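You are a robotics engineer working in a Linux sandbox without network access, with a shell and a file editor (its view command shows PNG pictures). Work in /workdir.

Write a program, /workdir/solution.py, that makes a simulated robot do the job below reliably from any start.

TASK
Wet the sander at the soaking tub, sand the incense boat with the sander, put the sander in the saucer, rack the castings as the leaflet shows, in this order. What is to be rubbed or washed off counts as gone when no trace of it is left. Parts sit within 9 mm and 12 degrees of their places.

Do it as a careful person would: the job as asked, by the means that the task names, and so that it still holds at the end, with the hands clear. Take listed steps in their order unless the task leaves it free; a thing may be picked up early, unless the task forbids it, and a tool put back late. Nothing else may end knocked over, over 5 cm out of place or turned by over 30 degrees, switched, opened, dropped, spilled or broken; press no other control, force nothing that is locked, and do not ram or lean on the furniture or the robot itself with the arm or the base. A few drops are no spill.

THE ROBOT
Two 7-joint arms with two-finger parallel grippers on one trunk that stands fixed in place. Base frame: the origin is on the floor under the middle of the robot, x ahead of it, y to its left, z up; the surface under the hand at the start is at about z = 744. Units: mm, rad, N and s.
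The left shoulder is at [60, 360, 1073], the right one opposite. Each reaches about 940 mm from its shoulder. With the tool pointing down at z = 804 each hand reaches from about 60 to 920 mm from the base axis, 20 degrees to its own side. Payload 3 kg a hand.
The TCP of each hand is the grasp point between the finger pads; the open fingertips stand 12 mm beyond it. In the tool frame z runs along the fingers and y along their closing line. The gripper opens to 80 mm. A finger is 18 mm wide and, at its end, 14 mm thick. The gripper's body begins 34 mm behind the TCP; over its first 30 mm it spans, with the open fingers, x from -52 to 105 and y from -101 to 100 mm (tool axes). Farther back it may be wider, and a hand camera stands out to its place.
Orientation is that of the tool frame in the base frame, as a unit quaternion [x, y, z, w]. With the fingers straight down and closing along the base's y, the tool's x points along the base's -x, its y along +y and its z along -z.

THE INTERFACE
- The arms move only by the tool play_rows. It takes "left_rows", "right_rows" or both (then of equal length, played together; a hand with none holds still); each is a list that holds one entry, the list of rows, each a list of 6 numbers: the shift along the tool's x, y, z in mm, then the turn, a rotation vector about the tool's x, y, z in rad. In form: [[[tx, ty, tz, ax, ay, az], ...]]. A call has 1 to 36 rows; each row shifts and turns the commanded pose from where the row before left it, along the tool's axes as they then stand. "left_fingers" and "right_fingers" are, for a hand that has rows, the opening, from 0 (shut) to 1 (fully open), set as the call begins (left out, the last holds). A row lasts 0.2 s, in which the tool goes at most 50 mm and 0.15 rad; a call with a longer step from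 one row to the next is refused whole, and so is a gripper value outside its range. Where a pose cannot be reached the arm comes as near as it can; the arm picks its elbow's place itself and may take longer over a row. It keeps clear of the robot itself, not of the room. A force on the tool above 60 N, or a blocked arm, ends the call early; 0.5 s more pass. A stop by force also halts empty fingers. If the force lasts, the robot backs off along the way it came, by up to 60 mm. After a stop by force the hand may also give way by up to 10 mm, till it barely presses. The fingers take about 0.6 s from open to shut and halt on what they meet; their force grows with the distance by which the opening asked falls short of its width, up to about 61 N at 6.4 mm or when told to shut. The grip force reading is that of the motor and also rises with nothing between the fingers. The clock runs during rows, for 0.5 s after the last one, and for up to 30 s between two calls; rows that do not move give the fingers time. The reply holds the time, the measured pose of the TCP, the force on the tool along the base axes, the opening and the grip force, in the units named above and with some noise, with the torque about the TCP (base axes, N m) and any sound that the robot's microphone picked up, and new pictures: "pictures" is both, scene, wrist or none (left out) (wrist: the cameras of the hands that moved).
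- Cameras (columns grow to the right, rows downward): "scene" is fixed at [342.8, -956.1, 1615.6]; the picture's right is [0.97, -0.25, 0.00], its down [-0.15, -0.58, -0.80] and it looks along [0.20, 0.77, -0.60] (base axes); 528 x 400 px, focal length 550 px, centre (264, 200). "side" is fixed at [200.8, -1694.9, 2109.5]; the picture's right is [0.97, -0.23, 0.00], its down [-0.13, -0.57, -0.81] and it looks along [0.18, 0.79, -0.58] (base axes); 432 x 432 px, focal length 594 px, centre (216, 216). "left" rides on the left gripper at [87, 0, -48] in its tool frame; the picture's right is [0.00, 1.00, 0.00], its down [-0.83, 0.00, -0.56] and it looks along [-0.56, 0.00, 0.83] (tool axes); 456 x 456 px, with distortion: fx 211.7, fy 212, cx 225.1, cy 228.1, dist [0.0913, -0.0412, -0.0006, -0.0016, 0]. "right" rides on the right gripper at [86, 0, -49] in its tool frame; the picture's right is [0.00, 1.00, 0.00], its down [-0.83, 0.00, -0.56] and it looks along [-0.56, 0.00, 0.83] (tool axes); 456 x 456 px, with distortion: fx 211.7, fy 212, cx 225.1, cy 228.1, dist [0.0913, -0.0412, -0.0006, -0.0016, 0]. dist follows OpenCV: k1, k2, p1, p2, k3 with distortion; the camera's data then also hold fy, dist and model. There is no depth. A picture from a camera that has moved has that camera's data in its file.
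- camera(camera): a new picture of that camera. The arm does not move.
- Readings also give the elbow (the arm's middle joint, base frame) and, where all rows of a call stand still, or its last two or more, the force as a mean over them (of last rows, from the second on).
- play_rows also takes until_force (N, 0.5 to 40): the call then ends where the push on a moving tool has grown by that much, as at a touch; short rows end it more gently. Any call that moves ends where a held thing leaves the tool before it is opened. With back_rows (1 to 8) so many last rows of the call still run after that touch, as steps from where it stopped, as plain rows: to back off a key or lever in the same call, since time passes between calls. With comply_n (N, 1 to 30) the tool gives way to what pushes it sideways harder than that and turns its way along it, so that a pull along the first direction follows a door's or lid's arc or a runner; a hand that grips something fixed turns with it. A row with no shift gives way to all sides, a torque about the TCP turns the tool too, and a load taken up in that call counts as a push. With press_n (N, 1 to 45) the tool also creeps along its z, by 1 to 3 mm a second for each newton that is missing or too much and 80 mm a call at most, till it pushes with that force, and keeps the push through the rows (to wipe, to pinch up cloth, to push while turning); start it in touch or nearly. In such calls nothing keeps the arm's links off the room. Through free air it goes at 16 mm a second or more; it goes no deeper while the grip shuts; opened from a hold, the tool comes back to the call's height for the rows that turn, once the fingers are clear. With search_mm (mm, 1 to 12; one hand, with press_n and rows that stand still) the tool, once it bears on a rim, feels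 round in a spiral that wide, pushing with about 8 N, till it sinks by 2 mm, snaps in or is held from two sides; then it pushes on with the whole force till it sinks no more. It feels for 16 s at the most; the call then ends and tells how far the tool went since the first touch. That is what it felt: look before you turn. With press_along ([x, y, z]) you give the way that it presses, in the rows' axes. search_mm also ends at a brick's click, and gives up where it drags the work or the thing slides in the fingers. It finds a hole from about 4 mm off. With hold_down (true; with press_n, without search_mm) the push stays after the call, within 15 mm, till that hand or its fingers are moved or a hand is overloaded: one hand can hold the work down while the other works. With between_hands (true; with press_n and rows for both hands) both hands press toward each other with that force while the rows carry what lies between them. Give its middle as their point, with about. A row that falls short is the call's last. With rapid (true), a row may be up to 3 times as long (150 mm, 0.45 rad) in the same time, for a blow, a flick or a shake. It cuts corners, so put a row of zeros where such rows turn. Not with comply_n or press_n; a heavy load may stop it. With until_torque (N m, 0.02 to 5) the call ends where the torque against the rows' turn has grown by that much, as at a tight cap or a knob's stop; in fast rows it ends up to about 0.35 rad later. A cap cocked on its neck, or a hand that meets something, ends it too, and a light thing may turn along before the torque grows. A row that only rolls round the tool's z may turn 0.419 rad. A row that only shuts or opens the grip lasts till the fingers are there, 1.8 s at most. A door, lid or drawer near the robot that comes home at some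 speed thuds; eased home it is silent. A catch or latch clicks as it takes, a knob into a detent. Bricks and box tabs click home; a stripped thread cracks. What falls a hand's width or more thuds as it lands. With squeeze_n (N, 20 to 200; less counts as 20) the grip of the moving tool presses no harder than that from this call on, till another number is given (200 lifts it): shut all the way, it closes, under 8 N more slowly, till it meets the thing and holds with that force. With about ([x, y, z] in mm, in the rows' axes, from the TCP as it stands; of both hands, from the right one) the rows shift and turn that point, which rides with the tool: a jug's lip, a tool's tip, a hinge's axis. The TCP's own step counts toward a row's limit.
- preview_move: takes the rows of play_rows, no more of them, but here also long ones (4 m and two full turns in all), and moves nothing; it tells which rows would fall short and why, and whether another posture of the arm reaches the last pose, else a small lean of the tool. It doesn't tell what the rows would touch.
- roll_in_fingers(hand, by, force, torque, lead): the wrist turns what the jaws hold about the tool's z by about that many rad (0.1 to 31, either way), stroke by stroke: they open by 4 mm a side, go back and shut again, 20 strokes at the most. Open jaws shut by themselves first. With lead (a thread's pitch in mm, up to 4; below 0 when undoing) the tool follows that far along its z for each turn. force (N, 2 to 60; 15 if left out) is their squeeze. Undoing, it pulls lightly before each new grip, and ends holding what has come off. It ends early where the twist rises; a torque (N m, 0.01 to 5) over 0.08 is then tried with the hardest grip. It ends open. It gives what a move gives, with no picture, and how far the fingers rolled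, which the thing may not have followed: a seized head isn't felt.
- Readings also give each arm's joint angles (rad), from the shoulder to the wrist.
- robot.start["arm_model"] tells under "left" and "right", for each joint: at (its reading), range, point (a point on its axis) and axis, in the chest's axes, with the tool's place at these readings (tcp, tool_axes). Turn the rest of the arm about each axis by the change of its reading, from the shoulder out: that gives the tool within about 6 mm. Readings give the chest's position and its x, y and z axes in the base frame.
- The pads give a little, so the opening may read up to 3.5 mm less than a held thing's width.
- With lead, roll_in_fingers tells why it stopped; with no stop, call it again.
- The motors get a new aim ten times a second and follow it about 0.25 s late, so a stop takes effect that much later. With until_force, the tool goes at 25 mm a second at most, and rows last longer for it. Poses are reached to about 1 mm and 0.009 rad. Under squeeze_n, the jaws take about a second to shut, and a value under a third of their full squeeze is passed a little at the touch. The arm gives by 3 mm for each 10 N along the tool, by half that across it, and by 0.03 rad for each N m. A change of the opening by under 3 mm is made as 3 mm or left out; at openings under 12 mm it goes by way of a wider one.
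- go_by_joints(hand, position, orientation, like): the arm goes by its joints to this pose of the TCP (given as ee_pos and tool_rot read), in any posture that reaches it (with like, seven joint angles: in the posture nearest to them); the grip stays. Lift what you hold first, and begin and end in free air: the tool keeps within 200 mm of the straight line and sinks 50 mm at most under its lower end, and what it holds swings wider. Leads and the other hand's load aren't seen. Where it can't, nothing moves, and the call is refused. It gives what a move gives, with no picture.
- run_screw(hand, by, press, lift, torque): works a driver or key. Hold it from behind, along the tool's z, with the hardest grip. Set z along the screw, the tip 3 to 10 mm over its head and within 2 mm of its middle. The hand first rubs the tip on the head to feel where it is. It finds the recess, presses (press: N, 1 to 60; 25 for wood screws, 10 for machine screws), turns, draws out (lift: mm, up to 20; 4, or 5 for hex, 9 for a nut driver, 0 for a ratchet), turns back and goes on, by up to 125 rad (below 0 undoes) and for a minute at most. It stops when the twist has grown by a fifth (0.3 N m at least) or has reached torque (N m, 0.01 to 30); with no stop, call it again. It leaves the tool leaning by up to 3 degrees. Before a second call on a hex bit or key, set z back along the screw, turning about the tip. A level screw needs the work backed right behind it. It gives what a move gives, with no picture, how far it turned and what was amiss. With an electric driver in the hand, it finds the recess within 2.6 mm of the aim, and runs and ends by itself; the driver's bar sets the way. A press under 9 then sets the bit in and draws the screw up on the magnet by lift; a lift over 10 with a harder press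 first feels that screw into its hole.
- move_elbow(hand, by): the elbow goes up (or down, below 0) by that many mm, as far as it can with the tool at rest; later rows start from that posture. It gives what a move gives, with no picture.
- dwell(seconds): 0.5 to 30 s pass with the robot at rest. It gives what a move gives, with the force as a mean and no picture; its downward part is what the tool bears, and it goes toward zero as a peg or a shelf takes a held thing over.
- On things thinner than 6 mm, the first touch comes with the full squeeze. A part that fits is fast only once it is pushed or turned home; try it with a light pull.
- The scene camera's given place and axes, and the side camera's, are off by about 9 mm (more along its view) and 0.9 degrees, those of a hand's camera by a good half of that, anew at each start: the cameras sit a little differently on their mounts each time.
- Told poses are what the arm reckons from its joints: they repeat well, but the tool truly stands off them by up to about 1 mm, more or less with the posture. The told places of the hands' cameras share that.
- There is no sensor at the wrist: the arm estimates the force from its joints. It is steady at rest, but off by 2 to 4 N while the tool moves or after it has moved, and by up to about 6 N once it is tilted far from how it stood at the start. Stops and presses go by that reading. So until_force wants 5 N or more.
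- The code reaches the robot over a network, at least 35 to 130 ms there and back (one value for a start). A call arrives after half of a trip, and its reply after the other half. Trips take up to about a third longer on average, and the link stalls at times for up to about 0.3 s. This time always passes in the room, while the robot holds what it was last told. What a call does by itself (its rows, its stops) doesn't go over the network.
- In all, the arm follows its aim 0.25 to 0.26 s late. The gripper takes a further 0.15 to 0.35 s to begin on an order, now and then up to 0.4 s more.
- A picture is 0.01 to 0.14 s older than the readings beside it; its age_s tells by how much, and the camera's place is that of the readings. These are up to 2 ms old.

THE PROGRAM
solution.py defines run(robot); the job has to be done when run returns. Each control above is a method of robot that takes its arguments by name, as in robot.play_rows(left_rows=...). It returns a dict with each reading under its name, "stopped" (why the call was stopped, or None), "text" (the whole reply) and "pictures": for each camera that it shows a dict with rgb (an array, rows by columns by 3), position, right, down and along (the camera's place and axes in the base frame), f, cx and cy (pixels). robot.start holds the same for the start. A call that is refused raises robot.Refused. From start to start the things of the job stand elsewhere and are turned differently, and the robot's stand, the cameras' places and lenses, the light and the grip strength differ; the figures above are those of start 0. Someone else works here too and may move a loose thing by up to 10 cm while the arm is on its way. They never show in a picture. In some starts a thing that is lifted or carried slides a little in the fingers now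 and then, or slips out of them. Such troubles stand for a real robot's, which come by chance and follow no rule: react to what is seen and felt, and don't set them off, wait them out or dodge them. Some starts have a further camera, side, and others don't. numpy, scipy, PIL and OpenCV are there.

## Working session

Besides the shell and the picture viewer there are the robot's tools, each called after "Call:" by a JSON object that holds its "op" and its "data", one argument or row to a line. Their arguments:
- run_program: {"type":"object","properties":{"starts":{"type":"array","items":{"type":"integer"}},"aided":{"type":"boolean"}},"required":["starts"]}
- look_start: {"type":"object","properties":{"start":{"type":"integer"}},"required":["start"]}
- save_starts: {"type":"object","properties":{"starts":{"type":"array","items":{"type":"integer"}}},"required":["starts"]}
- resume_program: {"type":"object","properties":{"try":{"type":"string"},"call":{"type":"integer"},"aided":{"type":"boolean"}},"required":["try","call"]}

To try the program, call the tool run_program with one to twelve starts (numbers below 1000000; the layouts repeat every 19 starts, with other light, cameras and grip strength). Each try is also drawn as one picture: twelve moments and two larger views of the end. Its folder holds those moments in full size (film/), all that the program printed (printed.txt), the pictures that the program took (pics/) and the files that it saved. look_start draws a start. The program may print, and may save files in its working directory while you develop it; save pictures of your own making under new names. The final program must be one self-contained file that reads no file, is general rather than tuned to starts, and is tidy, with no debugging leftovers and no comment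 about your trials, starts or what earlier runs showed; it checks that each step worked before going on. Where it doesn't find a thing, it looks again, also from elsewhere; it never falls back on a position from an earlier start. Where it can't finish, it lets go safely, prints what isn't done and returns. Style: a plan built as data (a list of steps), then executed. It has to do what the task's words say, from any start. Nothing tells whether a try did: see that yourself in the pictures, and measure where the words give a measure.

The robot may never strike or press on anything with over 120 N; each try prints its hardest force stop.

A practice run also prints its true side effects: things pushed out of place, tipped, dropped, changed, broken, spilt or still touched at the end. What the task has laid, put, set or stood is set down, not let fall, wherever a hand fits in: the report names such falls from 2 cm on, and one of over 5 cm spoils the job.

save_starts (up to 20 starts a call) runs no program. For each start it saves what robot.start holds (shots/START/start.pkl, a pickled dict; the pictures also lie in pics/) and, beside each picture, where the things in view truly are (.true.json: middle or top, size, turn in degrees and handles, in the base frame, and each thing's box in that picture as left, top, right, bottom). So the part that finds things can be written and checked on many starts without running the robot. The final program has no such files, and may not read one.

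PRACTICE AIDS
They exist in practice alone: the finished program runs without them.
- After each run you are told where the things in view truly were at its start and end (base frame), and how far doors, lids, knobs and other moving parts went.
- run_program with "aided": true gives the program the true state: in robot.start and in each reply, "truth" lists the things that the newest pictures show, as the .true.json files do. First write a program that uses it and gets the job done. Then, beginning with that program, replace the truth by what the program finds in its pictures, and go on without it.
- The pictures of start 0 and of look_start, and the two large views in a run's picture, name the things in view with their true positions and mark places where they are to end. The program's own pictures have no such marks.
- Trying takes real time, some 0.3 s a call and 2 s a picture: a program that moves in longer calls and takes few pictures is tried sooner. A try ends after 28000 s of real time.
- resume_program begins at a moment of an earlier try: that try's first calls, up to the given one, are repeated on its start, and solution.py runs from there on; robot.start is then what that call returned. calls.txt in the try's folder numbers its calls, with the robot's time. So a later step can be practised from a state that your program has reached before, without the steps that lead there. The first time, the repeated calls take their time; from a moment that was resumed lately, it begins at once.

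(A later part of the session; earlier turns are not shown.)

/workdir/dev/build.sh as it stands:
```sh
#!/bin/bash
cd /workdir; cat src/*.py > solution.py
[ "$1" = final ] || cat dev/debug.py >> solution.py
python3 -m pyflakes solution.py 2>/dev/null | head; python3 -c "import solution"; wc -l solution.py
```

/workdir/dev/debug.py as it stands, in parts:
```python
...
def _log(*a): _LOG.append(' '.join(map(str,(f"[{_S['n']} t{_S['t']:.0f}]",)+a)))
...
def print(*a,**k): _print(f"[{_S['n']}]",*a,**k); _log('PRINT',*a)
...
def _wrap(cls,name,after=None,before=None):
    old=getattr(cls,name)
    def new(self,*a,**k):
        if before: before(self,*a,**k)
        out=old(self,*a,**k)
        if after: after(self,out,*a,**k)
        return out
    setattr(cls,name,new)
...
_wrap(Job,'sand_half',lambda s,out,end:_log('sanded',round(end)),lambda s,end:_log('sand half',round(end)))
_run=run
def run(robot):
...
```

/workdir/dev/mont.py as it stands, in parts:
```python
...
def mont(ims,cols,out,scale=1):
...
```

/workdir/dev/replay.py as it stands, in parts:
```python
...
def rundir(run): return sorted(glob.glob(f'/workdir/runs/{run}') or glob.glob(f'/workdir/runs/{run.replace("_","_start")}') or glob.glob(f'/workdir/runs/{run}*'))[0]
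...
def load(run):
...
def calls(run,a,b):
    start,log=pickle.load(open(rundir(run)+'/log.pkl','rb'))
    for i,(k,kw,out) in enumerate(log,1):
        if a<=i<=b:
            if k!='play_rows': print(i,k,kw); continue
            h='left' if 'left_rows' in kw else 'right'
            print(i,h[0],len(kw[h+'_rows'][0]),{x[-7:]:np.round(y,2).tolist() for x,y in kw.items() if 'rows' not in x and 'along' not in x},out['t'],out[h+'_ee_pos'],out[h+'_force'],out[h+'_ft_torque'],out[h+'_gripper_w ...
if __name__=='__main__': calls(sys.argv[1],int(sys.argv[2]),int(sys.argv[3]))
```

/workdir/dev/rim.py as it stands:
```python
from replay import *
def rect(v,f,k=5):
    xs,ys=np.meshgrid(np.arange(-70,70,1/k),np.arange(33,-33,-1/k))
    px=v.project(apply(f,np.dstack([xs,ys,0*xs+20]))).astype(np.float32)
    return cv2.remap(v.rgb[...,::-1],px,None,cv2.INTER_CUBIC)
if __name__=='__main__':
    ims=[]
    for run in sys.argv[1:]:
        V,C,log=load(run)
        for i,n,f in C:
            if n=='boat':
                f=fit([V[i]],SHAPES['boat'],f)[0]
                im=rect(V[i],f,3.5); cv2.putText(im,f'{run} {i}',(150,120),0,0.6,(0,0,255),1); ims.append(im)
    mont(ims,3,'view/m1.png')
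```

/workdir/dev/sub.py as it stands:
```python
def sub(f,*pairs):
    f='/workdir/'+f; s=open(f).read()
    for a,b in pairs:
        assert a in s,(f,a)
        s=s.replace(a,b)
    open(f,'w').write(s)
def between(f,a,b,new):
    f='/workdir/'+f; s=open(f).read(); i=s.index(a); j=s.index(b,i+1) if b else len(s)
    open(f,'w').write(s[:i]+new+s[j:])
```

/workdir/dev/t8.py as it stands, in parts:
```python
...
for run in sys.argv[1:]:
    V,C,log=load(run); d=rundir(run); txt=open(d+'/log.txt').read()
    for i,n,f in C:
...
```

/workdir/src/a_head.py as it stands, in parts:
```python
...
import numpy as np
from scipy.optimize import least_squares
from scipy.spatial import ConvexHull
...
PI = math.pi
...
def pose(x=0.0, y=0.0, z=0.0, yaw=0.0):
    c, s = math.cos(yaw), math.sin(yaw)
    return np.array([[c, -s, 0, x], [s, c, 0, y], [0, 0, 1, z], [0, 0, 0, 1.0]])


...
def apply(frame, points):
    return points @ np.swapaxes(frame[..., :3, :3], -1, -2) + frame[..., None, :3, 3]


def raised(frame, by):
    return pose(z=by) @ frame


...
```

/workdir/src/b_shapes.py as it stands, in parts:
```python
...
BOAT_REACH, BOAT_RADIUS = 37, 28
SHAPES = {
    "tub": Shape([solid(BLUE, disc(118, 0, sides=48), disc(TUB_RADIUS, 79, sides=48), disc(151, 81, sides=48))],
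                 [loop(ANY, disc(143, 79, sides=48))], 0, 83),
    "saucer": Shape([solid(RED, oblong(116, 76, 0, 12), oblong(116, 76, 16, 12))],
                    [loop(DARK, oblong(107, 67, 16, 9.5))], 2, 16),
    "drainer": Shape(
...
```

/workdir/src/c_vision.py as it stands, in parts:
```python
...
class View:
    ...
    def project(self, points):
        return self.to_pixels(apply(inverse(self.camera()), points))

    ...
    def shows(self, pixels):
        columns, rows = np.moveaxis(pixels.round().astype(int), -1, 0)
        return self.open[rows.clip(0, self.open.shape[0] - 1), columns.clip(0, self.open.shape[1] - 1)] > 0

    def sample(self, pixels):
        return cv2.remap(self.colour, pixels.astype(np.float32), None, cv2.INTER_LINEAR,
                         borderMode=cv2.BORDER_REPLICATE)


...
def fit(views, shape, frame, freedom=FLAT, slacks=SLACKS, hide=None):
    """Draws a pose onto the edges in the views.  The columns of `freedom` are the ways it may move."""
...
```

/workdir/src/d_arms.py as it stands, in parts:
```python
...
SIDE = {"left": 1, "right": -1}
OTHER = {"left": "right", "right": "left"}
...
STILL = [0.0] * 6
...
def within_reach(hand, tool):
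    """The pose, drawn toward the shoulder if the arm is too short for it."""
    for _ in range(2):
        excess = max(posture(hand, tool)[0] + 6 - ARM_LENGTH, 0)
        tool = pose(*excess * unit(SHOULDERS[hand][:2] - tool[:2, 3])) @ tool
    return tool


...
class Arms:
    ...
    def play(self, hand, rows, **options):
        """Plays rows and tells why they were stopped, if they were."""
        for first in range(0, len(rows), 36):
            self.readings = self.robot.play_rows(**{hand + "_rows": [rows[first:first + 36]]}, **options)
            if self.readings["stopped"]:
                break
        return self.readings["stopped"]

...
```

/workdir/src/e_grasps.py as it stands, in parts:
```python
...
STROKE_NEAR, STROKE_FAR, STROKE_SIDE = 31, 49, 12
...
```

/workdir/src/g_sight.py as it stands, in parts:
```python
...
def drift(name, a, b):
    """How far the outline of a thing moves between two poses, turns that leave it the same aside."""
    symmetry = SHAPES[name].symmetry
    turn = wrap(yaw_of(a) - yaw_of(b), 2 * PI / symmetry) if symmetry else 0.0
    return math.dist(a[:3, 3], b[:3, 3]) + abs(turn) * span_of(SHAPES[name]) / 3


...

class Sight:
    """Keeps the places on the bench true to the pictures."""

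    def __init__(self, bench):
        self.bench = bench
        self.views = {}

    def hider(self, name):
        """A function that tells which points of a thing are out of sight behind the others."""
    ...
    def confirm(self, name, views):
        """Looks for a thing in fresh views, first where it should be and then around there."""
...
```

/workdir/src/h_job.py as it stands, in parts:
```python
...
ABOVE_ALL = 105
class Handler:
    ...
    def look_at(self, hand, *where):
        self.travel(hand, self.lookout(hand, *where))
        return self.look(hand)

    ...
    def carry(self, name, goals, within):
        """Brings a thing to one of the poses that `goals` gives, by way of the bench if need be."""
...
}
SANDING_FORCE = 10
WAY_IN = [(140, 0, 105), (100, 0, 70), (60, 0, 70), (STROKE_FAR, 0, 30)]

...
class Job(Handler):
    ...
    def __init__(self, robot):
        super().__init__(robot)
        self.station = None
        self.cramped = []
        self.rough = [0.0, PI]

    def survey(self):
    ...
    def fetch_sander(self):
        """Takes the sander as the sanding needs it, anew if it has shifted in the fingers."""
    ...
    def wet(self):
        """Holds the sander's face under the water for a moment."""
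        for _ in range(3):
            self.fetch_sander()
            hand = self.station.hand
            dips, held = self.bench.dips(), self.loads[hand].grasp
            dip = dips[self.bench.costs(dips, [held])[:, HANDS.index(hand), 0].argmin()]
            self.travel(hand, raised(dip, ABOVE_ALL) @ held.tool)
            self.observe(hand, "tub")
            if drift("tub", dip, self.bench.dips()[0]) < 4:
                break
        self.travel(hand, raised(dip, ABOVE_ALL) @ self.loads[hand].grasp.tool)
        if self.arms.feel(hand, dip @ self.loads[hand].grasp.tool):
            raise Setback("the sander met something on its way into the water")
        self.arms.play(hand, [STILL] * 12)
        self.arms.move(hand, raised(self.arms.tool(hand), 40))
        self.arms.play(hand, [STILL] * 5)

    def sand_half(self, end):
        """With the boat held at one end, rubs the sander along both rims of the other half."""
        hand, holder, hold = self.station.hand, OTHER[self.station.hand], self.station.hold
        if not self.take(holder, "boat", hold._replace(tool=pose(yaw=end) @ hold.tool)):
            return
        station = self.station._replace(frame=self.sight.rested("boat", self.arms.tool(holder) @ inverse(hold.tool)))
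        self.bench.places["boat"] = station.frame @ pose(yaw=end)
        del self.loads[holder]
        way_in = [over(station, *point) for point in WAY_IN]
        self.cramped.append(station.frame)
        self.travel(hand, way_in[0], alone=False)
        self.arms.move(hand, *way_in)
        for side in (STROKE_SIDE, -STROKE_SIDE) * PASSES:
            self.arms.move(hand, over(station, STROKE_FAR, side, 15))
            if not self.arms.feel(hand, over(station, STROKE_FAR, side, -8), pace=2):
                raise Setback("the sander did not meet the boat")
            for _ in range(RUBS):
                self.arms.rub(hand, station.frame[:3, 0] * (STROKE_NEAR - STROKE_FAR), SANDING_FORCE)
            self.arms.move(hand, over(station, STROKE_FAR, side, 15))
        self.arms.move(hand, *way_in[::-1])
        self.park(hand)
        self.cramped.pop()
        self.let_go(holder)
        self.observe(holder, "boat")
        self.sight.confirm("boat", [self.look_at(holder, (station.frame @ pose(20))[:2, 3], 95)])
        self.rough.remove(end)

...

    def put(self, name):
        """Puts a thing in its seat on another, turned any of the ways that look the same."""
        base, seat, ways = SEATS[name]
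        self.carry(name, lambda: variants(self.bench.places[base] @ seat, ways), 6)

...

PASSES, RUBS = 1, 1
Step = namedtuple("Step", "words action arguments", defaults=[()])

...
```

Call:
{"op": "run_program", "data": {
  "starts": [0,2,3,5],
  "aided": true
}}

```text
start 0: the program ran to its end; ended at 490 s after 196 calls; force stops 0; side effects: wet block is still touched; picture: runs/018_start0/film.png
truly, at the start (base frame, mm): sander middle [524.0, 30.0, 764.0], turned 71.0 degrees; soaking tub middle [572.0, 300.0, 786.0], turned 105.0 degrees; incense boat middle [634.0, 92.0, 754.0], turned 9.0 degrees; saucer top [539.0, -162.0, 748.0], turned 110.0 degrees; peg drainer middle [733.0, -137.0, 780.0], turned -83.0 degrees; taper pot middle [644.0, 266.0, 782.0], turned 105.0 degrees; taper pot middle [606.0, 372.0, 782.0], turned 105.0 degrees; cube pot middle [499.0, 334.0, 770.0], turned 105.0 degrees; six-sided pot middle [538.0, 228.0, 775.0], turned 105.0 degrees; saucer middle [539.0, -162.0, 752.0], turned -70.0 degrees; liner flask middle [734.0, -427.0, 798.0], turned -79.0 degrees; drainer leaflet middle [914.0, 104.0, 877.0], turned -79.0 degrees
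truly, at the end (base frame, mm): sander middle [338.0, -429.0, 1106.0], turned 0.0 degrees; soaking tub middle [572.0, 300.0, 786.0], turned 105.0 degrees; incense boat middle [583.0, -7.0, 754.0], turned -120.0 degrees; saucer top [539.0, -162.0, 748.0], turned 110.0 degrees; peg drainer middle [733.0, -137.0, 780.0], turned -83.0 degrees; taper pot middle [645.0, 266.0, 782.0], turned 105.0 degrees; taper pot middle [606.0, 372.0, 782.0], turned 105.0 degrees; cube pot middle [499.0, 334.0, 770.0], turned 105.0 degrees; six-sided pot middle [538.0, 227.0, 775.0], turned 105.0 degrees; saucer middle [539.0, -162.0, 752.0], turned -70.0 degrees; drainer leaflet middle [914.0, 104.0, 877.0], turned -79.0 degrees; liner flask middle [734.0, -427.0, 798.0], turned -79.0 degrees
[196] The job is done.

start 2: the program ran to its end; ended at 438 s after 168 calls; force stops 0; side effects: wet block is still touched; picture: runs/018_start2/film.png
truly, at the start (base frame, mm): sander middle [552.0, 19.0, 766.0], turned 152.0 degrees; soaking tub middle [626.0, 256.0, 787.0], turned 100.0 degrees; incense boat middle [762.0, 40.0, 756.0], turned -122.0 degrees; saucer top [561.0, -114.0, 749.0], turned -97.0 degrees; peg drainer middle [760.0, -237.0, 782.0], turned -88.0 degrees; taper pot middle [695.0, 215.0, 784.0], turned 100.0 degrees; taper pot middle [666.0, 325.0, 784.0], turned 100.0 degrees; cube pot middle [557.0, 297.0, 772.0], turned 100.0 degrees; six-sided pot middle [585.0, 187.0, 777.0], turned 100.0 degrees; saucer middle [561.0, -114.0, 754.0], turned 83.0 degrees; liner flask middle [776.0, -487.0, 800.0], turned -80.0 degrees; soap pump middle [871.0, -512.0, 808.0], turned -80.0 degrees; soap holder middle [682.0, -564.0, 758.0],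 turned -80.0 degrees
truly, at the end (base frame, mm): sander middle [337.0, 429.0, 1107.0], turned 0.0 degrees; soaking tub middle [626.0, 256.0, 787.0], turned 100.0 degrees; incense boat middle [648.0, 10.0, 756.0], turned 89.0 degrees; saucer top [561.0, -114.0, 749.0], turned -97.0 degrees; peg drainer middle [760.0, -237.0, 782.0], turned -88.0 degrees; taper pot middle [695.0, 215.0, 784.0], turned 100.0 degrees; taper pot middle [667.0, 325.0, 784.0], turned 100.0 degrees; cube pot middle [557.0, 297.0, 772.0], turned 100.0 degrees; six-sided pot middle [585.0, 187.0, 777.0], turned 100.0 degrees; saucer middle [561.0, -114.0, 754.0], turned 83.0 degrees; drainer leaflet middle [960.0, 28.0, 878.0], turned -81.0 degrees
[168] The job is done.

start 3: the program ran to its end; ended at 425 s after 150 calls; force stops 0; side effects: wet block is still touched; picture: runs/018_start3/film.png
truly, at the start (base frame, mm): sander middle [635.0, -33.0, 751.0], turned 174.0 degrees; soaking tub middle [730.0, 203.0, 773.0], turned 99.0 degrees; incense boat middle [807.0, -54.0, 741.0], turned 34.0 degrees; saucer top [646.0, -235.0, 735.0], turned 86.0 degrees; peg drainer middle [833.0, -339.0, 767.0], turned -91.0 degrees; taper pot middle [799.0, 162.0, 769.0], turned 99.0 degrees; taper pot middle [772.0, 271.0, 769.0], turned 99.0 degrees; cube pot middle [662.0, 244.0, 757.0], turned 99.0 degrees; six-sided pot middle [689.0, 134.0, 762.0], turned 99.0 degrees; saucer middle [646.0, -235.0, 739.0], turned -94.0 degrees
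truly, at the end (base frame, mm): sander middle [336.0, 431.0, 1105.0], turned 180.0 degrees; soaking tub middle [730.0, 203.0, 773.0], turned 99.0 degrees; incense boat middle [718.0, -61.0, 741.0], turned -91.0 degrees; saucer top [646.0, -235.0, 735.0], turned 86.0 degrees; peg drainer middle [833.0, -339.0, 767.0], turned -91.0 degrees; taper pot middle [799.0, 161.0, 769.0], turned 99.0 degrees; taper pot middle [772.0, 271.0, 769.0], turned 99.0 degrees; cube pot middle [662.0, 244.0, 757.0], turned 99.0 degrees; six-sided pot middle [689.0, 134.0, 762.0], turned 99.0 degrees; saucer middle [646.0, -235.0, 739.0], turned -94.0 degrees; drainer leaflet middle [1029.0, -65.0, 864.0], turned -85.0 degrees
[150] The job is done.

start 5: the program ran to its end; ended at 406 s after 151 calls; force stops 0; side effects: wet block is still touched; picture: runs/018_start5/film.png
truly, at the start (base frame, mm): sander middle [565.0, 79.0, 767.0], turned 59.0 degrees; soaking tub middle [587.0, 299.0, 788.0], turned 101.0 degrees; incense boat middle [727.0, 80.0, 757.0], turned 21.0 degrees; saucer top [537.0, -95.0, 750.0], turned 102.0 degrees; peg drainer middle [729.0, -179.0, 783.0], turned -92.0 degrees; taper pot middle [657.0, 261.0, 785.0], turned 101.0 degrees; taper pot middle [625.0, 369.0, 785.0], turned 101.0 degrees; cube pot middle [517.0, 337.0, 773.0], turned 101.0 degrees; six-sided pot middle [549.0, 229.0, 778.0], turned 101.0 degrees; saucer middle [537.0, -95.0, 755.0], turned -78.0 degrees
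truly, at the end (base frame, mm): sander middle [338.0, -430.0, 1106.0], turned 0.0 degrees; soaking tub middle [587.0, 299.0, 788.0], turned 101.0 degrees; incense boat middle [638.0, 7.0, 757.0], turned 44.0 degrees; saucer top [537.0, -95.0, 750.0], turned 102.0 degrees; peg drainer middle [729.0, -179.0, 783.0], turned -92.0 degrees; taper pot middle [657.0, 261.0, 785.0], turned 101.0 degrees; taper pot middle [625.0, 369.0, 785.0], turned 102.0 degrees; cube pot middle [517.0, 337.0, 773.0], turned 101.0 degrees; six-sided pot middle [549.0, 229.0, 778.0], turned 102.0 degrees; saucer middle [537.0, -95.0, 755.0], turned -78.0 degrees; drainer leaflet middle [944.0, 55.0, 880.0], turned -80.0 degrees
[151] The job is done.
```

```bash
cd /workdir && cat > dev/rim2.py <<'E'
from rim import *
def rims(run):
    V,C,log=load(run); txt=open(rundir(run)+'/log.txt').read()
    ends=[int(x) for x in re.findall(r'\[(\d+) t\d+\] sanded',txt)]
    for i,n,f in C:
        if n=='boat' and i in ends: yield i,V[i],fit([V[i]],SHAPES['boat'],f)[0]
if __name__=='__main__':
    ims=[]
    for run in sys.argv[1:]:
        for i,v,f in rims(run):
            im=rect(v,f,4); cv2.putText(im,f'{run} {i}',(150,120),0,0.6,(0,0,255),1); ims.append(im)
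    mont(ims,2,'view/m1.png')
E
python3 dev/rim2.py 018_0 018_2 018_3 018_5 && for s in 0 2 3 5; do echo == $s; grep -v "confirm\|took\|lowered\|in hand boat\|mounts\|stock" runs/018_start$s/log.txt | cut -c1-100 | tr '\n' ';'; done
```

```text
== 0
[38 t110] station right (584.1,-6.7,744.6,-120) [-26, -14];[38 t110] take right boat w6.5 z3 l0;[45 t133] set down right (584.1,-6.7,744.6,60);[55 t149] take right sander w41 z-7 l0;[61 t163] set down right (514.1,83.3,744.6,60);[63 t165]   in hand sander  [2.1, -0.2, -0.4] -0.8 err [1.5, 0.7, -0.0] 0.3 tilt 0;[71 t177] take right sander w41 z-9 l-14;[79 t192]   in hand sander  [1.6, 0.2, 0.2] -0.8 err [1.3, 1.5, 0.3] -0.5 tilt 0;[84 t204] sand half 3;[84 t204] take left boat w56 z-2 l-26;[88 t219]     search boat (603.4,68.6,744.6,61) 0.75;[88 t219] sanded 3;[93 t236]   in hand sander  [-0.1, 0.2, -0.5] -0.1 err [2.1, 0.2, 0.0] 0.1 tilt 1;[98 t248] take left boat w56 z2 l10;[106 t272] set down left (584.1,-6.7,744.6,60);[116 t286] sand half 3;[116 t286] take left boat w56 z-2 l-26;[142 t350] sanded 3;[147 t366]   in hand sander  [0.2, -0.1, -0.0] -0.4 err [1.7, 1.0, -0.6] -0.3 tilt 0;[152 t379] take left boat w56 z2 l10;[160 t403] set down left (584.1,-6.7,744.6,-120);[170 t422] sand half 0;[170 t422] take left boat w56 z-2 l-26;[196 t490] sanded 0;[196 t490] PRINT The job is done.;[196 t490] end cpu 67;== 2
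[38 t113] station left (648.2,10.0,745.5,90) [-26, -14];[38 t113] take right boat w56 z2 l-10;[45 t135] set down right (648.2,10.0,745.5,-90);[55 t151] take left sander w41 z-9 l-14;[66 t184]   in hand sander  [1.0, -0.4, -0.5] -0.7 err [2.1, 0.5, 0.0] -0.2 tilt 1;[71 t197] sand half 3;[71 t197] take right boat w56 z-2 l-26;[99 t273] sanded 3;[103 t286]   in hand sander  [-0.3, 0.2, 0.3] -0.1 err [1.6, 0.8, -0.4] -0.6 tilt 1;[108 t298] take right boat w56 z1 l0;[116 t322] set down right (698.2,-20.0,745.5,150);[126 t340] take right boat w56 z1 l0;[132 t356] set down right (648.2,10.0,745.5,90);[142 t373] sand half 0;[142 t373] take right boat w56 z-2 l-26;[168 t438] sanded 0;[168 t438] PRINT The job is done.;[168 t438] end cpu 66;== 3
[37 t134] station left (718.8,-60.9,731.7,90) [-26, -14];[37 t134] take right boat w56 z2 l-10;[44 t154] set down right (718.8,-60.9,731.7,90);[54 t170] take left sander w41 z-9 l-14;[64 t197]   in hand sander  [0.1, 0.2, 0.3] -1.1 err [0.2, 0.1, 0.5] -0.4 tilt 0;[69 t210] sand half 0;[69 t210] take right boat w56 z-2 l-26;[97 t288] sanded 0;[101 t301]   in hand sander  [0.1, -0.1, 0.1] 0.2 err [0.7, 0.6, 0.3] -0.0 tilt 1;[106 t314] take right boat w6.5 z3 l0;[114 t337] set down right (718.8,-60.9,731.7,-90);[124 t358] sand half 3;[124 t358] take right boat w56 z-2 l-26;[150 t425] sanded 3;[150 t425] PRINT The job is done.;[150 t425] end cpu 90;== 5
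[38 t113] station right (638.3,7.3,747.0,-135) [-26, -14];[38 t113] take left boat w56 z1 l0;[44 t134] set down left (638.3,7.3,747.0,-135);[54 t152] take right sander w41 z-9 l-14;[64 t179]   in hand sander  [1.0, 0.3, -0.8] -0.7 err [0.8, 0.6, -0.7] 0.5 tilt 0;[69 t192] sand half 0;[69 t192] take left boat w56 z-2 l-26;[97 t269] sanded 0;[102 t286]   in hand sander  [0.3, 0.2, 0.1] -0.2 err [0.5, -0.1, -0.6] 0.0 tilt 1;[107 t298] take left boat w56 z1 l0;[115 t322] set down left (638.3,7.3,747.0,45);[125 t341] sand half 3;[125 t341] take left boat w56 z-2 l-26;[151 t406] sanded 3;[151 t406] PRINT The job is done.;[151 t406] end cpu 67;
```

View /workdir/view/m1.png

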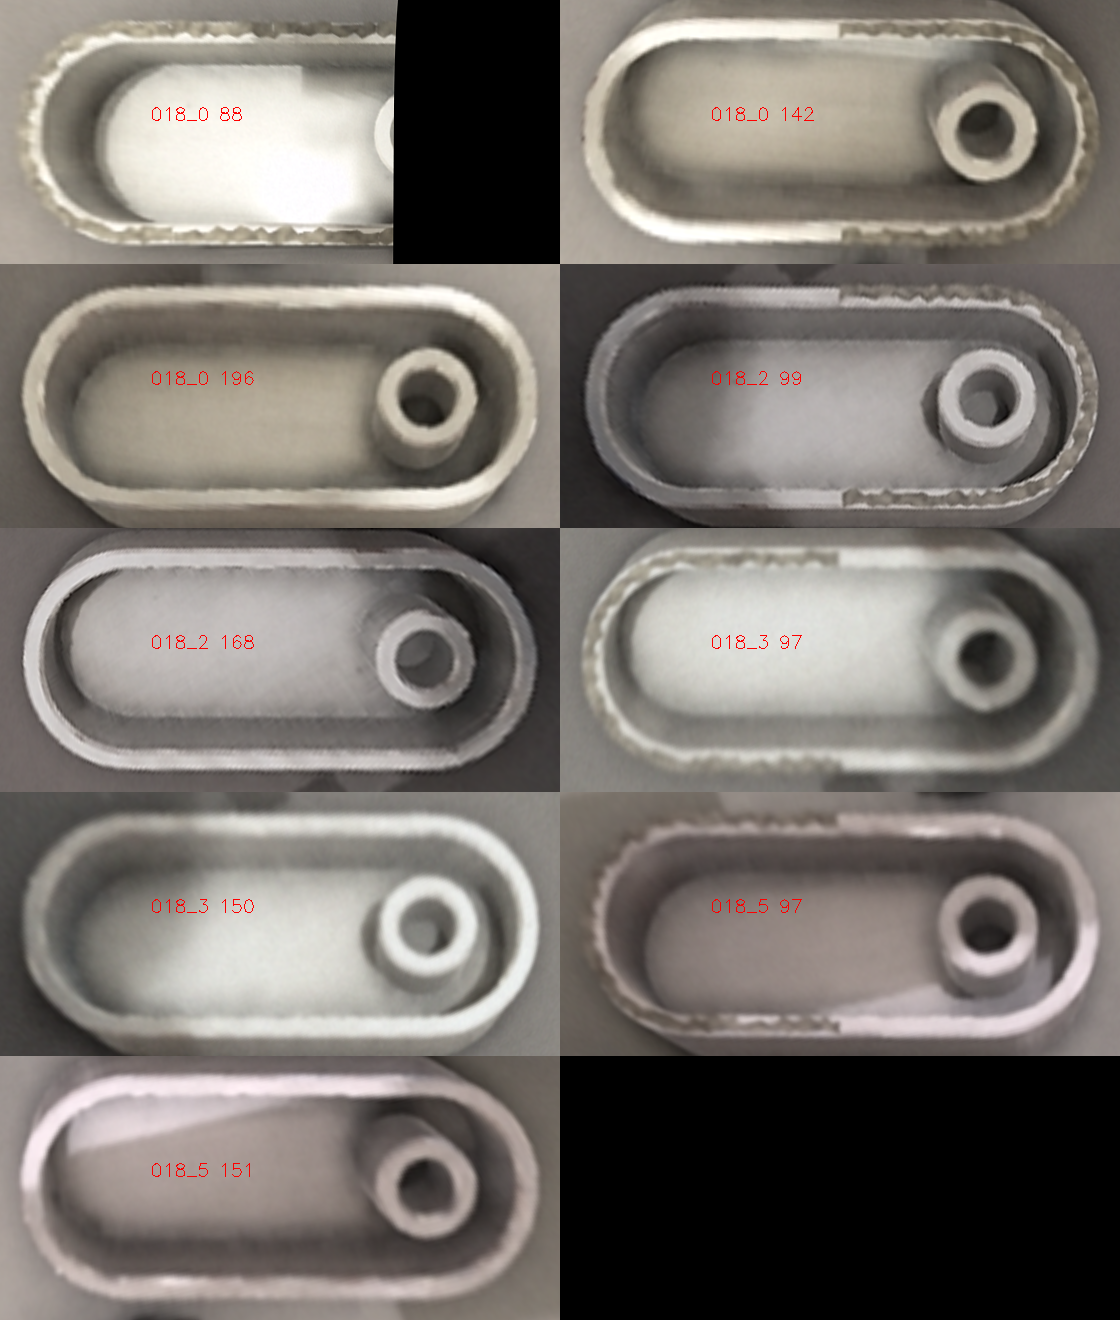

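```bash
cd /workdir && cat > dev/rim3.py <<'E'
from rim2 import *
from scipy.ndimage import gaussian_filter1d as g1
def path(radius,z,n=312):
    s=(np.arange(n//2)+.5)/(n//2)*(74+PI*26)   # from u=0,y<0 round +x to u=0,y>0
    a=np.clip((s-37)/26,0,PI)-PI/2
    x=np.minimum(np.minimum(s,s[::-1]),37)
    h=np.c_[x+radius*np.cos(a),radius*np.sin(a),np.full(len(s),z)]
    return np.vstack([h,h*[-1,-1,1]])
def feats(v,f):
    P=np.array([path(r,20) for r in (25,25.7,26.4)]); px=v.project(apply(f,P)); c=v.sample(px).mean(0)
    inner=v.sample(v.project(apply(f,np.array([path(r,20) for r in (14,16,18)])))).mean(0)
    ok=v.shows(px).all(0).reshape(12,-1).mean(1)
    band=g1(c[:,0],0.8,mode='wrap')-g1(c[:,0],2.2,mode='wrap')
    return np.median(np.abs(band).reshape(12,-1),1)*1000,np.median((c-inner)[:,2].reshape(12,-1),1)*1000,np.median((c[:,2]-np.median(inner[:,2])).reshape(12,-1),1)*1000,ok
def show(tag,v,f):
    m,y,y2,ok=feats(v,f)
    print(f'{tag:10}',' '.join(f'{x:3.0f}' for x in m),'|',' '.join(f'{x:3.0f}' for x in y),'|',' '.join(f'{x:3.0f}' for x in y2),round(ok.min(),1))
if __name__=='__main__':
    for run in sys.argv[1:]:
        if ':' in run:
            run,cs=run.split(':'); V,C,log=load(run)
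            for i,n,f in C:
                if n=='boat' and str(i) in cs.split(','): show(f'{run} {i}',V[i],fit([V[i]],SHAPES['boat'],f)[0])
        else:
            for i,v,f in rims(run): show(f'{run} {i}',v,f)
E
python3 dev/rim3.py 018_0 018_2 018_3 018_5 011_2:102,168,181 011_3:104,185,198 011_4:100,163,176
```

```text
018_0 88    28  11  59   5   3  23  26  20  26  17  11  18 | 130 103   6 -17 -21  48  68  42 -16  -2  56 103 |  70  99  -9  -8 -11  54  61  61  30  40  67  67 0.0
018_0 142   26  22  21  14  17  16   1   1   3   6   1   4 |  21  48  60  80  63  36 -51 -77 -23 -31 -88 -44 |  38  46  57  64  46  28 -60 -77  -9 -26 -91 -44 1.0
018_0 196    2   2   4   3   1   3   2   4   5   2   2   1 | -17 -54 -13 -35 -67 -38 -35 -21  -6  12  -7 -25 | -12 -66 -17 -26 -85 -43 -25 -16  -9  -7  -7 -22 1.0
018_2 99    20  25  21  16  23  13   6   7   5   4   3  13 |  49  50  41  46  47  39  -7 -16  -2 -13 -24   4 |  50  50  56  54  45  39  -8   1 -16 -38 -11 -10 1.0
018_2 168    5   7   3   4   5   6   4   2   1   2   3   8 | -11  -7   4 -54 -20   2  -2 -19 -37 -34 -16 -13 | -11  -7  -3 -36 -14 -10 -15 -24 -23 -20 -13 -12 1.0
018_3 97     5   7   5   2   6   9  17   7   9  15   9  17 | -17  -7  12 -21   4   2  60  52  40  32  28  22 | -14  10   6  -2   5 -18  37  36  44  41  28  21 1.0
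018_3 150    2   1   1   1   2   3   5   7   3   4   3   4 | -13 -37 -52 -37 -24 -20 -17  -6  21  14  10  -2 | -23 -38 -43 -34 -28 -17 -12  12   8   1  15 -20 1.0
018_5 97     1   1   3   2   3   6  22  20  19  13   8  11 | -35 -19 -27  -6 -16  -8  31  28  21  55  34   1 | -48 -58 -57 -10 -15  -2  31  25  38  52  38   2 1.0
018_5 151    3   4   6   2   5   2   2   2   3   4   4   3 | -14  -5   9  18 -24 -51 -41 -13 -48 -12 -11  -7 |  -8  -4   7   3 -18 -52 -54 -60 -57  -7 -10  -3 1.0
011_2 102   18  27  17  14  18   9   2   3   6   7  11  10 |  38  44  36  32  46  22   9   3  -2   4  36  29 |  52  61  60  52  49  16  19  -5 -32 -27  16  22 1.0
011_2 168    5   5   6   3   3   5   3   2   4   8   9   7 |   8  18 -16 -53 -11   4  -2 -13 -19  -5  15   4 |   1  -7 -47 -52 -30 -12   1   1   1  15  34   8 1.0
011_2 181    8   5   5   5   4   3   2   1   4  10  17   4 |  12   3 -48 -36 -27   8   5   5   5  21  44  16 |   8   8 -10  -7  -7   6   7  10   5  16  39  12 1.0
011_3 104    4   2   4   3   2   5   5  11  10  17   9   5 |   3  -3 -18 -33  12  -5  20  36  34  47  56  27 |  19  15 -19 -16   3 -11  15  51  45  47  50  22 1.0
011_3 185    1   2   2   2   1   1   1   6   3   4   4   3 | -14 -20 -25 -21 -21   0  11  -5 -10  -7   2 -17 | -14 -18 -21 -22 -20  -1  20   7 -20 -26   6 -19 1.0
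011_3 198    1   1   0   1   2   3   1   2   4   6   4   5 | -29 -37 -36 -35 -24  19  14  25  43  43  21 -23 | -27 -38 -37 -36 -20  34  31  31  23  20  18 -17 1.0
011_4 100    9  32  17  10  25   7   7   9   5   5   2   1 |  43 102  57  73 105  58  43  -1 -35 -40 -22   7 |  37  80  74  78  71  55  46  37  -0 -13  -2   1 1.0
011_4 163    3   1   1   1   1   5   9  11   5   4   3   2 |  -9  -3  -2  -1  -8  12  56  59  34  12   7   8 |  -7 -21 -33 -29 -32  11  63  55  32  19  18  26 1.0
011_4 176    1   1   1   2   1   2   8  10   3   5   3   4 | -12  -5  -4  -2  -5   5  42  54  24  22  14 -18 | -15 -15 -20 -17 -12  -5  61  79  37  33  34 -15 1.0
```

```bash
cd /workdir && python3 - <<'E'
import sys; sys.path.insert(0,'dev')
from sub import *
sub('src/a_head.py',('from scipy.optimize','from scipy.ndimage import gaussian_filter1d\nfrom scipy.optimize'))
sub('src/g_sight.py',('''class Sight:''','''def crusted(view, frame):
    """Whether crust shows on the rim of the boat's half toward +x: it is mottled and yellower than the rest."""
    run = np.linspace(0, 2 * BOAT_REACH + PI * 26, 156)
    along, angle = np.minimum(run, run[::-1]).clip(0, BOAT_REACH), ((run - BOAT_REACH) / 26).clip(0, PI)

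    def colours(*radii):
        points = np.array([np.c_[along + r * np.sin(angle), r * np.cos(angle), 0 * run] for r in radii])
        return view.sample(view.project(apply(raised(frame, SHAPES["boat"].height), points))).mean(0)

    rim, inside = colours(25, 25.7, 26.4), colours(14, 16, 18)
    mottle = np.abs(gaussian_filter1d(rim[:, 0], 0.8) - gaussian_filter1d(rim[:, 0], 2.2))
    yellow = rim[:, 2] - (inside[:, 2] + np.median(inside[:, 2])) / 2
    return np.any((np.median(mottle.reshape(6, -1), 1) > 0.005) & (np.median(yellow.reshape(6, -1), 1) > 0.022))


class Sight:'''))
sub('src/h_job.py',
('''        for side in (STROKE_SIDE, -STROKE_SIDE) * PASSES:''','''        for side in (STROKE_SIDE, -STROKE_SIDE) * 2:'''),
('range(RUBS)','range(2)'),('PASSES, RUBS = 1, 1\n',''),
('''SANDING_FORCE = 10
''','''SANDING_FORCE, SANDING_ROUNDS, STAYS_WET = 10, 3, 40
'''),
('''        self.rough = [0.0, PI]
''','''        self.rough = {0.0: SANDING_ROUNDS, PI: SANDING_ROUNDS}
        self.wetted = -np.inf
'''),
('''        self.arms.play(hand, [STILL] * 5)
''','''        self.arms.play(hand, [STILL] * 5)
        self.wetted = self.arms.readings["t"]
'''))
between('src/h_job.py','        self.sight.confirm("boat", [self.look_at','    def put(','''        self.rough[end] -= 1
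        if self.smooth(holder, end):
            del self.rough[end]
        elif not self.rough[end]:
            print("Not sure: one half of the boat's rim still looks stained after repeated sanding.")
            del self.rough[end]

    def smooth(self, hand, end):
        """Whether a close look shows one half of the boat's rim free of crust."""
        point = (self.bench.places["boat"] @ pose(yaw=end) @ pose(20))[:2, 3]
        for turn in (0, -SIDE[hand]):
            view = self.look_at(hand, point, ABOVE_ALL, turn)
            if self.sight.confirm("boat", [view]):
                return not crusted(view, self.bench.places["boat"] @ pose(yaw=end))
        return False

    def sand(self):
        """Sands each half of the boat until it is smooth, and keeps the sander wet."""
        while self.rough:
            self.fetch_sander()
            self.carry("boat", self.boat_goals, 6)
            if self.arms.readings["t"] > self.wetted + STAYS_WET:
                self.wet()
            else:
                self.sand_half(min(self.rough, key=lambda end: drift("boat", self.bench.places["boat"],
                                                                     self.station.frame @ pose(yaw=end))))

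''')
sub('dev/debug.py',("_run=run","_wrap(Job,'smooth',lambda s,out,h,end:_log('smooth',out))\n_run=run"))
E
dev/build.sh
```

```text
1537 solution.py
```

Call:
{"op": "run_program", "data": {
  "starts": [1,3,4,6,7,8],
  "aided": true
}}

```text
start 1: the program ran to its end; ended at 1052 s after 364 calls; force stops 0; side effects: none; picture: runs/019_start1/film.png
truly, at the start (base frame, mm): sander middle [493.0, -41.0, 764.0], turned 56.0 degrees; soaking tub middle [569.0, 205.0, 786.0], turned 92.0 degrees; incense boat middle [624.0, -93.0, 754.0], turned -26.0 degrees; saucer top [479.0, -272.0, 748.0], turned 89.0 degrees; peg drainer middle [668.0, -370.0, 780.0], turned 2.0 degrees; taper pot middle [632.0, 155.0, 782.0], turned 92.0 degrees; taper pot middle [619.0, 267.0, 782.0], turned 92.0 degrees; cube pot middle [507.0, 254.0, 770.0], turned 92.0 degrees; six-sided pot middle [520.0, 142.0, 775.0], turned 92.0 degrees; saucer middle [479.0, -272.0, 752.0], turned -91.0 degrees; liner flask middle [616.0, -552.0, 798.0], turned -88.0 degrees; soap pump middle [707.0, -590.0, 806.0], turned -88.0 degrees; pump stand middle [717.0, -589.0, 783.0], turned -88.0 degrees; dispenser sleeve middle [618.0, -637.0, 787.0], turned -88.0 degrees; soap holder middle [513.0, -615.0, 756.0], turned -88.0 degrees; drainer leaflet middle [862.0, -39.0, 877.0], turned -85.0 degrees
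truly, at the end (base frame, mm): sander middle [680.0, -152.0, 764.0], turned 60.0 degrees; soaking tub middle [569.0, 205.0, 786.0], turned 92.0 degrees; incense boat middle [583.0, -102.0, 754.0], turned 59.0 degrees; saucer top [479.0, -272.0, 748.0], turned 89.0 degrees; peg drainer middle [668.0, -370.0, 780.0], turned 2.0 degrees; taper pot middle [634.0, 154.0, 782.0], turned 92.0 degrees; taper pot middle [621.0, 266.0, 782.0], turned 92.0 degrees; cube pot middle [507.0, 254.0, 770.0], turned 92.0 degrees; six-sided pot middle [520.0, 142.0, 775.0], turned 92.0 degrees; saucer middle [479.0, -272.0, 752.0], turned -91.0 degrees
[177] sand the incense boat: the left hand fell short: out of reach
[234] sand the incense boat: the left hand fell short: out of reach
[291] sand the incense boat: the left hand fell short: out of reach
[348] sand the incense boat: the left hand fell short: out of reach
[364] Not done: sand the incense boat; put the sander in the saucer; rack the incense boat; rack a taper pot; rack the other taper pot; rack the cube pot; rack the six-sided pot; check that all is in its place

start 3: the program ran to its end; ended at 948 s after 374 calls; force stops 0; side effects: none; picture: runs/019_start3/film.png
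truly, at the start (base frame, mm): sander middle [635.0, -33.0, 751.0], turned 174.0 degrees; soaking tub middle [730.0, 203.0, 773.0], turned 99.0 degrees; incense boat middle [807.0, -54.0, 741.0], turned 34.0 degrees; saucer top [646.0, -235.0, 735.0], turned 86.0 degrees; peg drainer middle [833.0, -339.0, 767.0], turned -91.0 degrees; taper pot middle [799.0, 162.0, 769.0], turned 99.0 degrees; taper pot middle [772.0, 271.0, 769.0], turned 99.0 degrees; cube pot middle [662.0, 244.0, 757.0], turned 99.0 degrees; six-sided pot middle [689.0, 134.0, 762.0], turned 99.0 degrees; saucer middle [646.0, -235.0, 739.0], turned -94.0 degrees
truly, at the end (base frame, mm): sander middle [647.0, -236.0, 755.0], turned 86.0 degrees; soaking tub middle [730.0, 203.0, 773.0], turned 99.0 degrees; incense boat middle [793.0, -293.0, 754.0], turned -91.0 degrees; saucer top [646.0, -235.0, 735.0], turned 86.0 degrees; peg drainer middle [833.0, -339.0, 767.0], turned -91.0 degrees; taper pot middle [879.0, -428.0, 783.0], turned 31.0 degrees; taper pot middle [882.0, -252.0, 783.0], turned 76.0 degrees; cube pot middle [880.0, -340.0, 771.0], turned 90.0 degrees; six-sided pot middle [791.0, -427.0, 776.0], turned 29.0 degrees
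[374] The job is done.

start 4: the program ran to its end; ended at 814 s after 324 calls; force stops 0; side effects: none; picture: runs/019_start4/film.png
truly, at the start (base frame, mm): sander middle [488.0, -177.0, 765.0], turned -151.0 degrees; soaking tub middle [616.0, 29.0, 786.0], turned 80.0 degrees; incense boat middle [610.0, -226.0, 755.0], turned 136.0 degrees; saucer top [379.0, -380.0, 748.0], turned 85.0 degrees; peg drainer middle [580.0, -460.0, 781.0], turned -107.0 degrees; taper pot middle [667.0, -33.0, 783.0], turned 80.0 degrees; taper pot middle [677.0, 80.0, 783.0], turned 80.0 degrees; cube pot middle [565.0, 90.0, 771.0], turned 80.0 degrees; six-sided pot middle [555.0, -23.0, 776.0], turned 80.0 degrees; saucer middle [379.0, -380.0, 753.0], turned -95.0 degrees; liner flask middle [472.0, -688.0, 799.0], turned -102.0 degrees; soap pump middle [552.0, -745.0, 807.0], turned -102.0 degrees; pump stand middle [561.0, -747.0, 784.0], turned -102.0 degrees; drainer leaflet middle [842.0, -256.0, 878.0], turned -102.0 degrees; dispenser sleeve middle [454.0, -771.0, 787.0], turned -102.0 degrees; soap holder middle [357.0, -725.0, 757.0], turned -102.0 degrees
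truly, at the end (base frame, mm): sander middle [379.0, -381.0, 769.0], turned -95.0 degrees; soaking tub middle [616.0, 29.0, 786.0], turned 80.0 degrees; incense boat middle [555.0, -404.0, 768.0], turned -108.0 degrees; saucer top [379.0, -380.0, 748.0], turned 85.0 degrees; peg drainer middle [580.0, -460.0, 781.0], turned -107.0 degrees; taper pot middle [669.0, -48.0, 783.0], turned 79.0 degrees; taper pot middle [691.0, 13.0, 774.0], turned 168.0 degrees; cube pot middle [565.0, 90.0, 771.0], turned 80.0 degrees; six-sided pot middle [554.0, -23.0, 776.0], turned 80.0 degrees; saucer middle [379.0, -380.0, 753.0], turned -95.0 degrees; liner flask middle [472.0, -688.0, 799.0], turned -102.0 degrees
[158] sand the incense boat: the left hand did not close on the boat as it should
[268] rack a taper pot: the right hand fell short: stopped in row 9 (right hand): the held thing left the tool; the commanded pose is now the measured one
[276] rack a taper pot: the second taper pot is not where it was
[301] rack a taper pot: the taper pot is nowhere to be seen
[317] rack a taper pot: the taper pot is nowhere to be seen
[324] Not done: rack a taper pot; rack the other taper pot; rack the cube pot; rack the six-sided pot; check that all is in its place

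start 6: the program ran to its end; ended at 639 s after 244 calls; force stops 0; side effects: none; picture: runs/019_start6/film.png
truly, at the start (base frame, mm): sander middle [595.0, 23.0, 769.0], turned 112.0 degrees; soaking tub middle [540.0, 289.0, 790.0], turned 99.0 degrees; incense boat middle [724.0, 54.0, 759.0], turned -98.0 degrees; saucer top [548.0, -144.0, 752.0], turned 101.0 degrees; peg drainer middle [727.0, -172.0, 785.0], turned -75.0 degrees; taper pot middle [609.0, 247.0, 787.0], turned 99.0 degrees; taper pot middle [582.0, 357.0, 787.0], turned 99.0 degrees; cube pot middle [472.0, 330.0, 775.0], turned 99.0 degrees; six-sided pot middle [499.0, 220.0, 780.0], turned 99.0 degrees; saucer middle [548.0, -144.0, 757.0], turned -79.0 degrees; liner flask middle [719.0, -437.0, 803.0], turned -78.0 degrees
truly, at the end (base frame, mm): 
[216] rack a taper pot: the left hand fell short: out of reach
[221] rack a taper pot: the left hand fell short: out of reach
[226] rack a taper pot: the left hand fell short: out of reach
[231] rack a taper pot: the left hand fell short: out of reach
[244] Not done: rack a taper pot; rack the other taper pot; rack the cube pot; rack the six-sided pot; check that all is in its place

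start 7: the program ran to its end; ended at 637 s after 243 calls; force stops 0; side effects: none; picture: runs/019_start7/film.png
truly, at the start (base frame, mm): sander middle [624.0, -167.0, 770.0], turned 178.0 degrees; soaking tub middle [591.0, 129.0, 791.0], turned 91.0 degrees; incense boat middle [561.0, -72.0, 760.0], turned -176.0 degrees; saucer top [487.0, -340.0, 753.0], turned 80.0 degrees; peg drainer middle [656.0, -405.0, 786.0], turned -88.0 degrees; taper pot middle [653.0, 78.0, 788.0], turned 91.0 degrees; taper pot middle [642.0, 191.0, 788.0], turned 91.0 degrees; cube pot middle [529.0, 180.0, 776.0], turned 91.0 degrees; six-sided pot middle [540.0, 67.0, 781.0], turned 91.0 degrees; saucer middle [487.0, -340.0, 758.0], turned -100.0 degrees
truly, at the end (base frame, mm): sander middle [663.0, -99.0, 770.0], turned -90.0 degrees; soaking tub middle [591.0, 129.0, 791.0], turned 91.0 degrees; incense boat middle [535.0, -175.0, 760.0], turned 81.0 degrees; saucer top [487.0, -340.0, 753.0], turned 80.0 degrees; peg drainer middle [656.0, -405.0, 786.0], turned -88.0 degrees; taper pot middle [653.0, 78.0, 788.0], turned 91.0 degrees; taper pot middle [642.0, 191.0, 788.0], turned 91.0 degrees; cube pot middle [529.0, 180.0, 776.0], turned 91.0 degrees; six-sided pot middle [540.0, 67.0, 781.0], turned 91.0 degrees; saucer middle [487.0, -340.0, 758.0], turned -100.0 degrees
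[49] look over the bench: the six-sided pot is nowhere to be seen
[117] wet the sander at the soaking tub: the right hand fell short: stopped in row 4 (right hand): the held thing left the tool; the commanded pose is now the measured one
[146] sand the incense boat: the left hand did not close on the boat as it should
[160] sand the incense boat: the left hand fell short: stopped in row 4 (left hand): the held thing left the tool; the commanded pose is now the measured one
[208] sand the incense boat: the strokes were cut short: out of reach
[227] sand the incense boat: the left hand fell short: stopped in row 9 (left hand): the held thing left the tool; the commanded pose is now the measured one
[243] Not done: sand the incense boat; put the sander in the saucer; rack the incense boat; rack a taper pot; rack the other taper pot; rack the cube pot; rack the six-sided pot; check that all is in its place

start 8: the program ran to its end; ended at 755 s after 291 calls; force stops 0; side effects: none; picture: runs/019_start8/film.png
truly, at the start (base frame, mm): sander middle [613.0, -123.0, 765.0], turned -157.0 degrees; soaking tub middle [724.0, 94.0, 786.0], turned 84.0 degrees; incense boat middle [746.0, -174.0, 755.0], turned -31.0 degrees; saucer top [595.0, -301.0, 748.0], turned 90.0 degrees; peg drainer middle [753.0, -395.0, 781.0], turned -103.0 degrees; taper pot middle [780.0, 36.0, 783.0], turned 84.0 degrees; taper pot middle [782.0, 150.0, 783.0], turned 84.0 degrees; cube pot middle [669.0, 152.0, 771.0], turned 84.0 degrees; six-sided pot middle [666.0, 39.0, 776.0], turned 84.0 degrees; saucer middle [595.0, -301.0, 753.0], turned -90.0 degrees
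truly, at the end (base frame, mm): sander middle [595.0, -302.0, 769.0], turned 91.0 degrees; soaking tub middle [724.0, 94.0, 786.0], turned 84.0 degrees; incense boat middle [723.0, -342.0, 768.0], turned -103.0 degrees; saucer top [595.0, -301.0, 748.0], turned 90.0 degrees; peg drainer middle [753.0, -395.0, 781.0], turned -103.0 degrees; taper pot middle [780.0, 36.0, 783.0], turned 84.0 degrees; taper pot middle [822.0, -321.0, 797.0], turned 70.0 degrees; cube pot middle [669.0, 152.0, 771.0], turned 84.0 degrees; six-sided pot middle [666.0, 39.0, 776.0], turned 84.0 degrees
[261] rack the other taper pot: the right hand fell short: out of reach
[269] rack the other taper pot: the right hand fell short: out of reach
[276] rack the other taper pot: the right hand fell short: out of reach
[283] rack the other taper pot: the right hand fell short: out of reach
[291] Not done: rack the other taper pot; rack the cube pot; rack the six-sided pot; check that all is in its place
```

```bash
cd /workdir && python3 - <<'E'
import sys; sys.path.insert(0,'dev')
from sub import *
sub('dev/replay.py',("[l[:100] for l in out['text'].split('\\n') if not l.startswith(('left','right','chest','t:','stopped','done'))] or '')","[l.split('arm can: ')[-1][:260] for l in out['text'].split('\\n') if not l.startswith(('left_','right_','left joints','right joints','chest','t:','stopped','done'))] or '',out[h+'_joint angles'] if 'reach' in out['text'] else '')"),
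("out[h+'_ft_torque'],",""),("out[OTHER[h]+'_force'],",""))
E
cat > dev/lg.sh <<'E'
#!/bin/bash
# lg.sh RUN a b : log lines between calls
awk -v a=$2 -v b=$3 '{n=substr($1,2)+0; if(n>=a&&n<=b) print substr($0,1,170)}' /workdir/runs/${1/_/_start}/log.txt
E
chmod +x dev/lg.sh
echo == 1; grep station runs/019_start1/log.txt; dev/lg.sh 019_1 150 178 | tail -8; python3 dev/replay.py 019_1 175 177
echo == 6; dev/lg.sh 019_6 205 217; python3 dev/replay.py 019_6 214 216
echo == 8; dev/lg.sh 019_8 250 262; python3 dev/replay.py 019_8 259 261
```

```text
== 1
[37 t110] station right (580.1,-100.8,745.1,-120) [-26, -14]
[176 t506]   confirm boat True (581.0,-100.1,745.1,60) 0.92 err [0.0, 0.9, 1.1] -0.4 tilt 0
[177 t509] PRINT sand the incense boat: the left hand fell short: out of reach
175 l 4 {'fingers': 1.0} 506.3 [599.9, -66.2, 885.3] [0.3, -0.1, 0.3] 79.6   
176 camera {'camera': 'left'}
177 l 17 {} 509.3 [580.5, -100.0, 861.0] [0.1, 0.2, 0.3] 79.6  ['row 11 (row 11: joint 1 at its end (1 is at the shoulder); short by 5.0 mm and 0.087 rad)'] [2.854, -1.651, -1.55, 1.639, -1.672, 1.449, 0.178]
== 6
[205 t569]   confirm boat True (674.1,-138.5,762.3,-75) 0.91 err [-0.9, 0.5, 0.3] -0.3 tilt 0
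[205 t569] take left taper pot w50 z-14 l-20
[209 t581]   confirm taper pot True (608.7,247.3,753.3,0) 0.89 err [-0.3, 0.3, 0.3] 0.0 tilt 180
[209 t581]   took False 79.5
[209 t581] take left taper pot w50 z-14 l-20
[211 t583]   confirm taper pot True (608.5,247.5,753.3,0) 0.9 err [-0.5, 0.5, 0.3] 0.0 tilt 180
[215 t591]   took True 49.8
[215 t591] set down left (749.6,-75.0,767.3,-30)
[216 t595] PRINT rack a taper pot: the left hand fell short: out of reach
214 l 11 {'l_force': 6} 589.6 [608.5, 247.1, 808.0] [-0.1, -1.4, 0.8] 71.5   
215 l 4 {'fingers': 0.0} 591.4 [608.7, 247.3, 808.0] [0.1, -1.6, 0.9] 49.8   
216 l 18 {} 595.1 [737.4, -46.6, 907.4] [-0.9, -0.3, -0.4] 49.8  ['row 15 (row 15: joint 1 at its end (1 is at the shoulder); short by 32.0 mm and 0.052 rad)'] [2.859, -1.592, -1.548, 1.325, -1.655, 1.248, 0.18]
== 8
[250 t689]   took True 49.9
[250 t689] set down right (820.5,-320.8,762.8,-13)
[252 t692]   in hand taper pot  [-1.9, 0.2, 0.1] 1.8 err [-0.8, 0.8, -0.2] 0.0 tilt 180
[252 t692]   confirm drainer True (754.4,-395.3,744.8,-103) 0.63 err [1.4, -0.3, -0.2] -0.3 tilt 0
[256 t702]   lowered 0.8 [-0.6, -2.5, 1.1]
[260 t707]   confirm taper pot True (821.4,-320.4,762.8,0) 0.81 err [-0.6, 0.6, -0.2] 0.0 tilt 180
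[260 t707] take right second taper pot w50 z-3 l20
[261 t710] PRINT rack the other taper pot: the right hand fell short: out of reach
259 r 4 {'fingers': 1.0} 706.7 [823.1, -320.4, 884.6] [1.4, 0.0, 0.3] 80.0   
260 camera {'camera': 'right'}
261 r 27 {} 710.4 [802.2, -156.6, 877.3] [-0.5, -0.5, 1.4] 80.0  ['row 13 (row 13: joint 1 at its end (1 is at the shoulder); short by 13.0 mm and 0.087 rad)'] [2.859, -1.564, -1.539, 1.005, -1.73, 1.693, -1.012]
```

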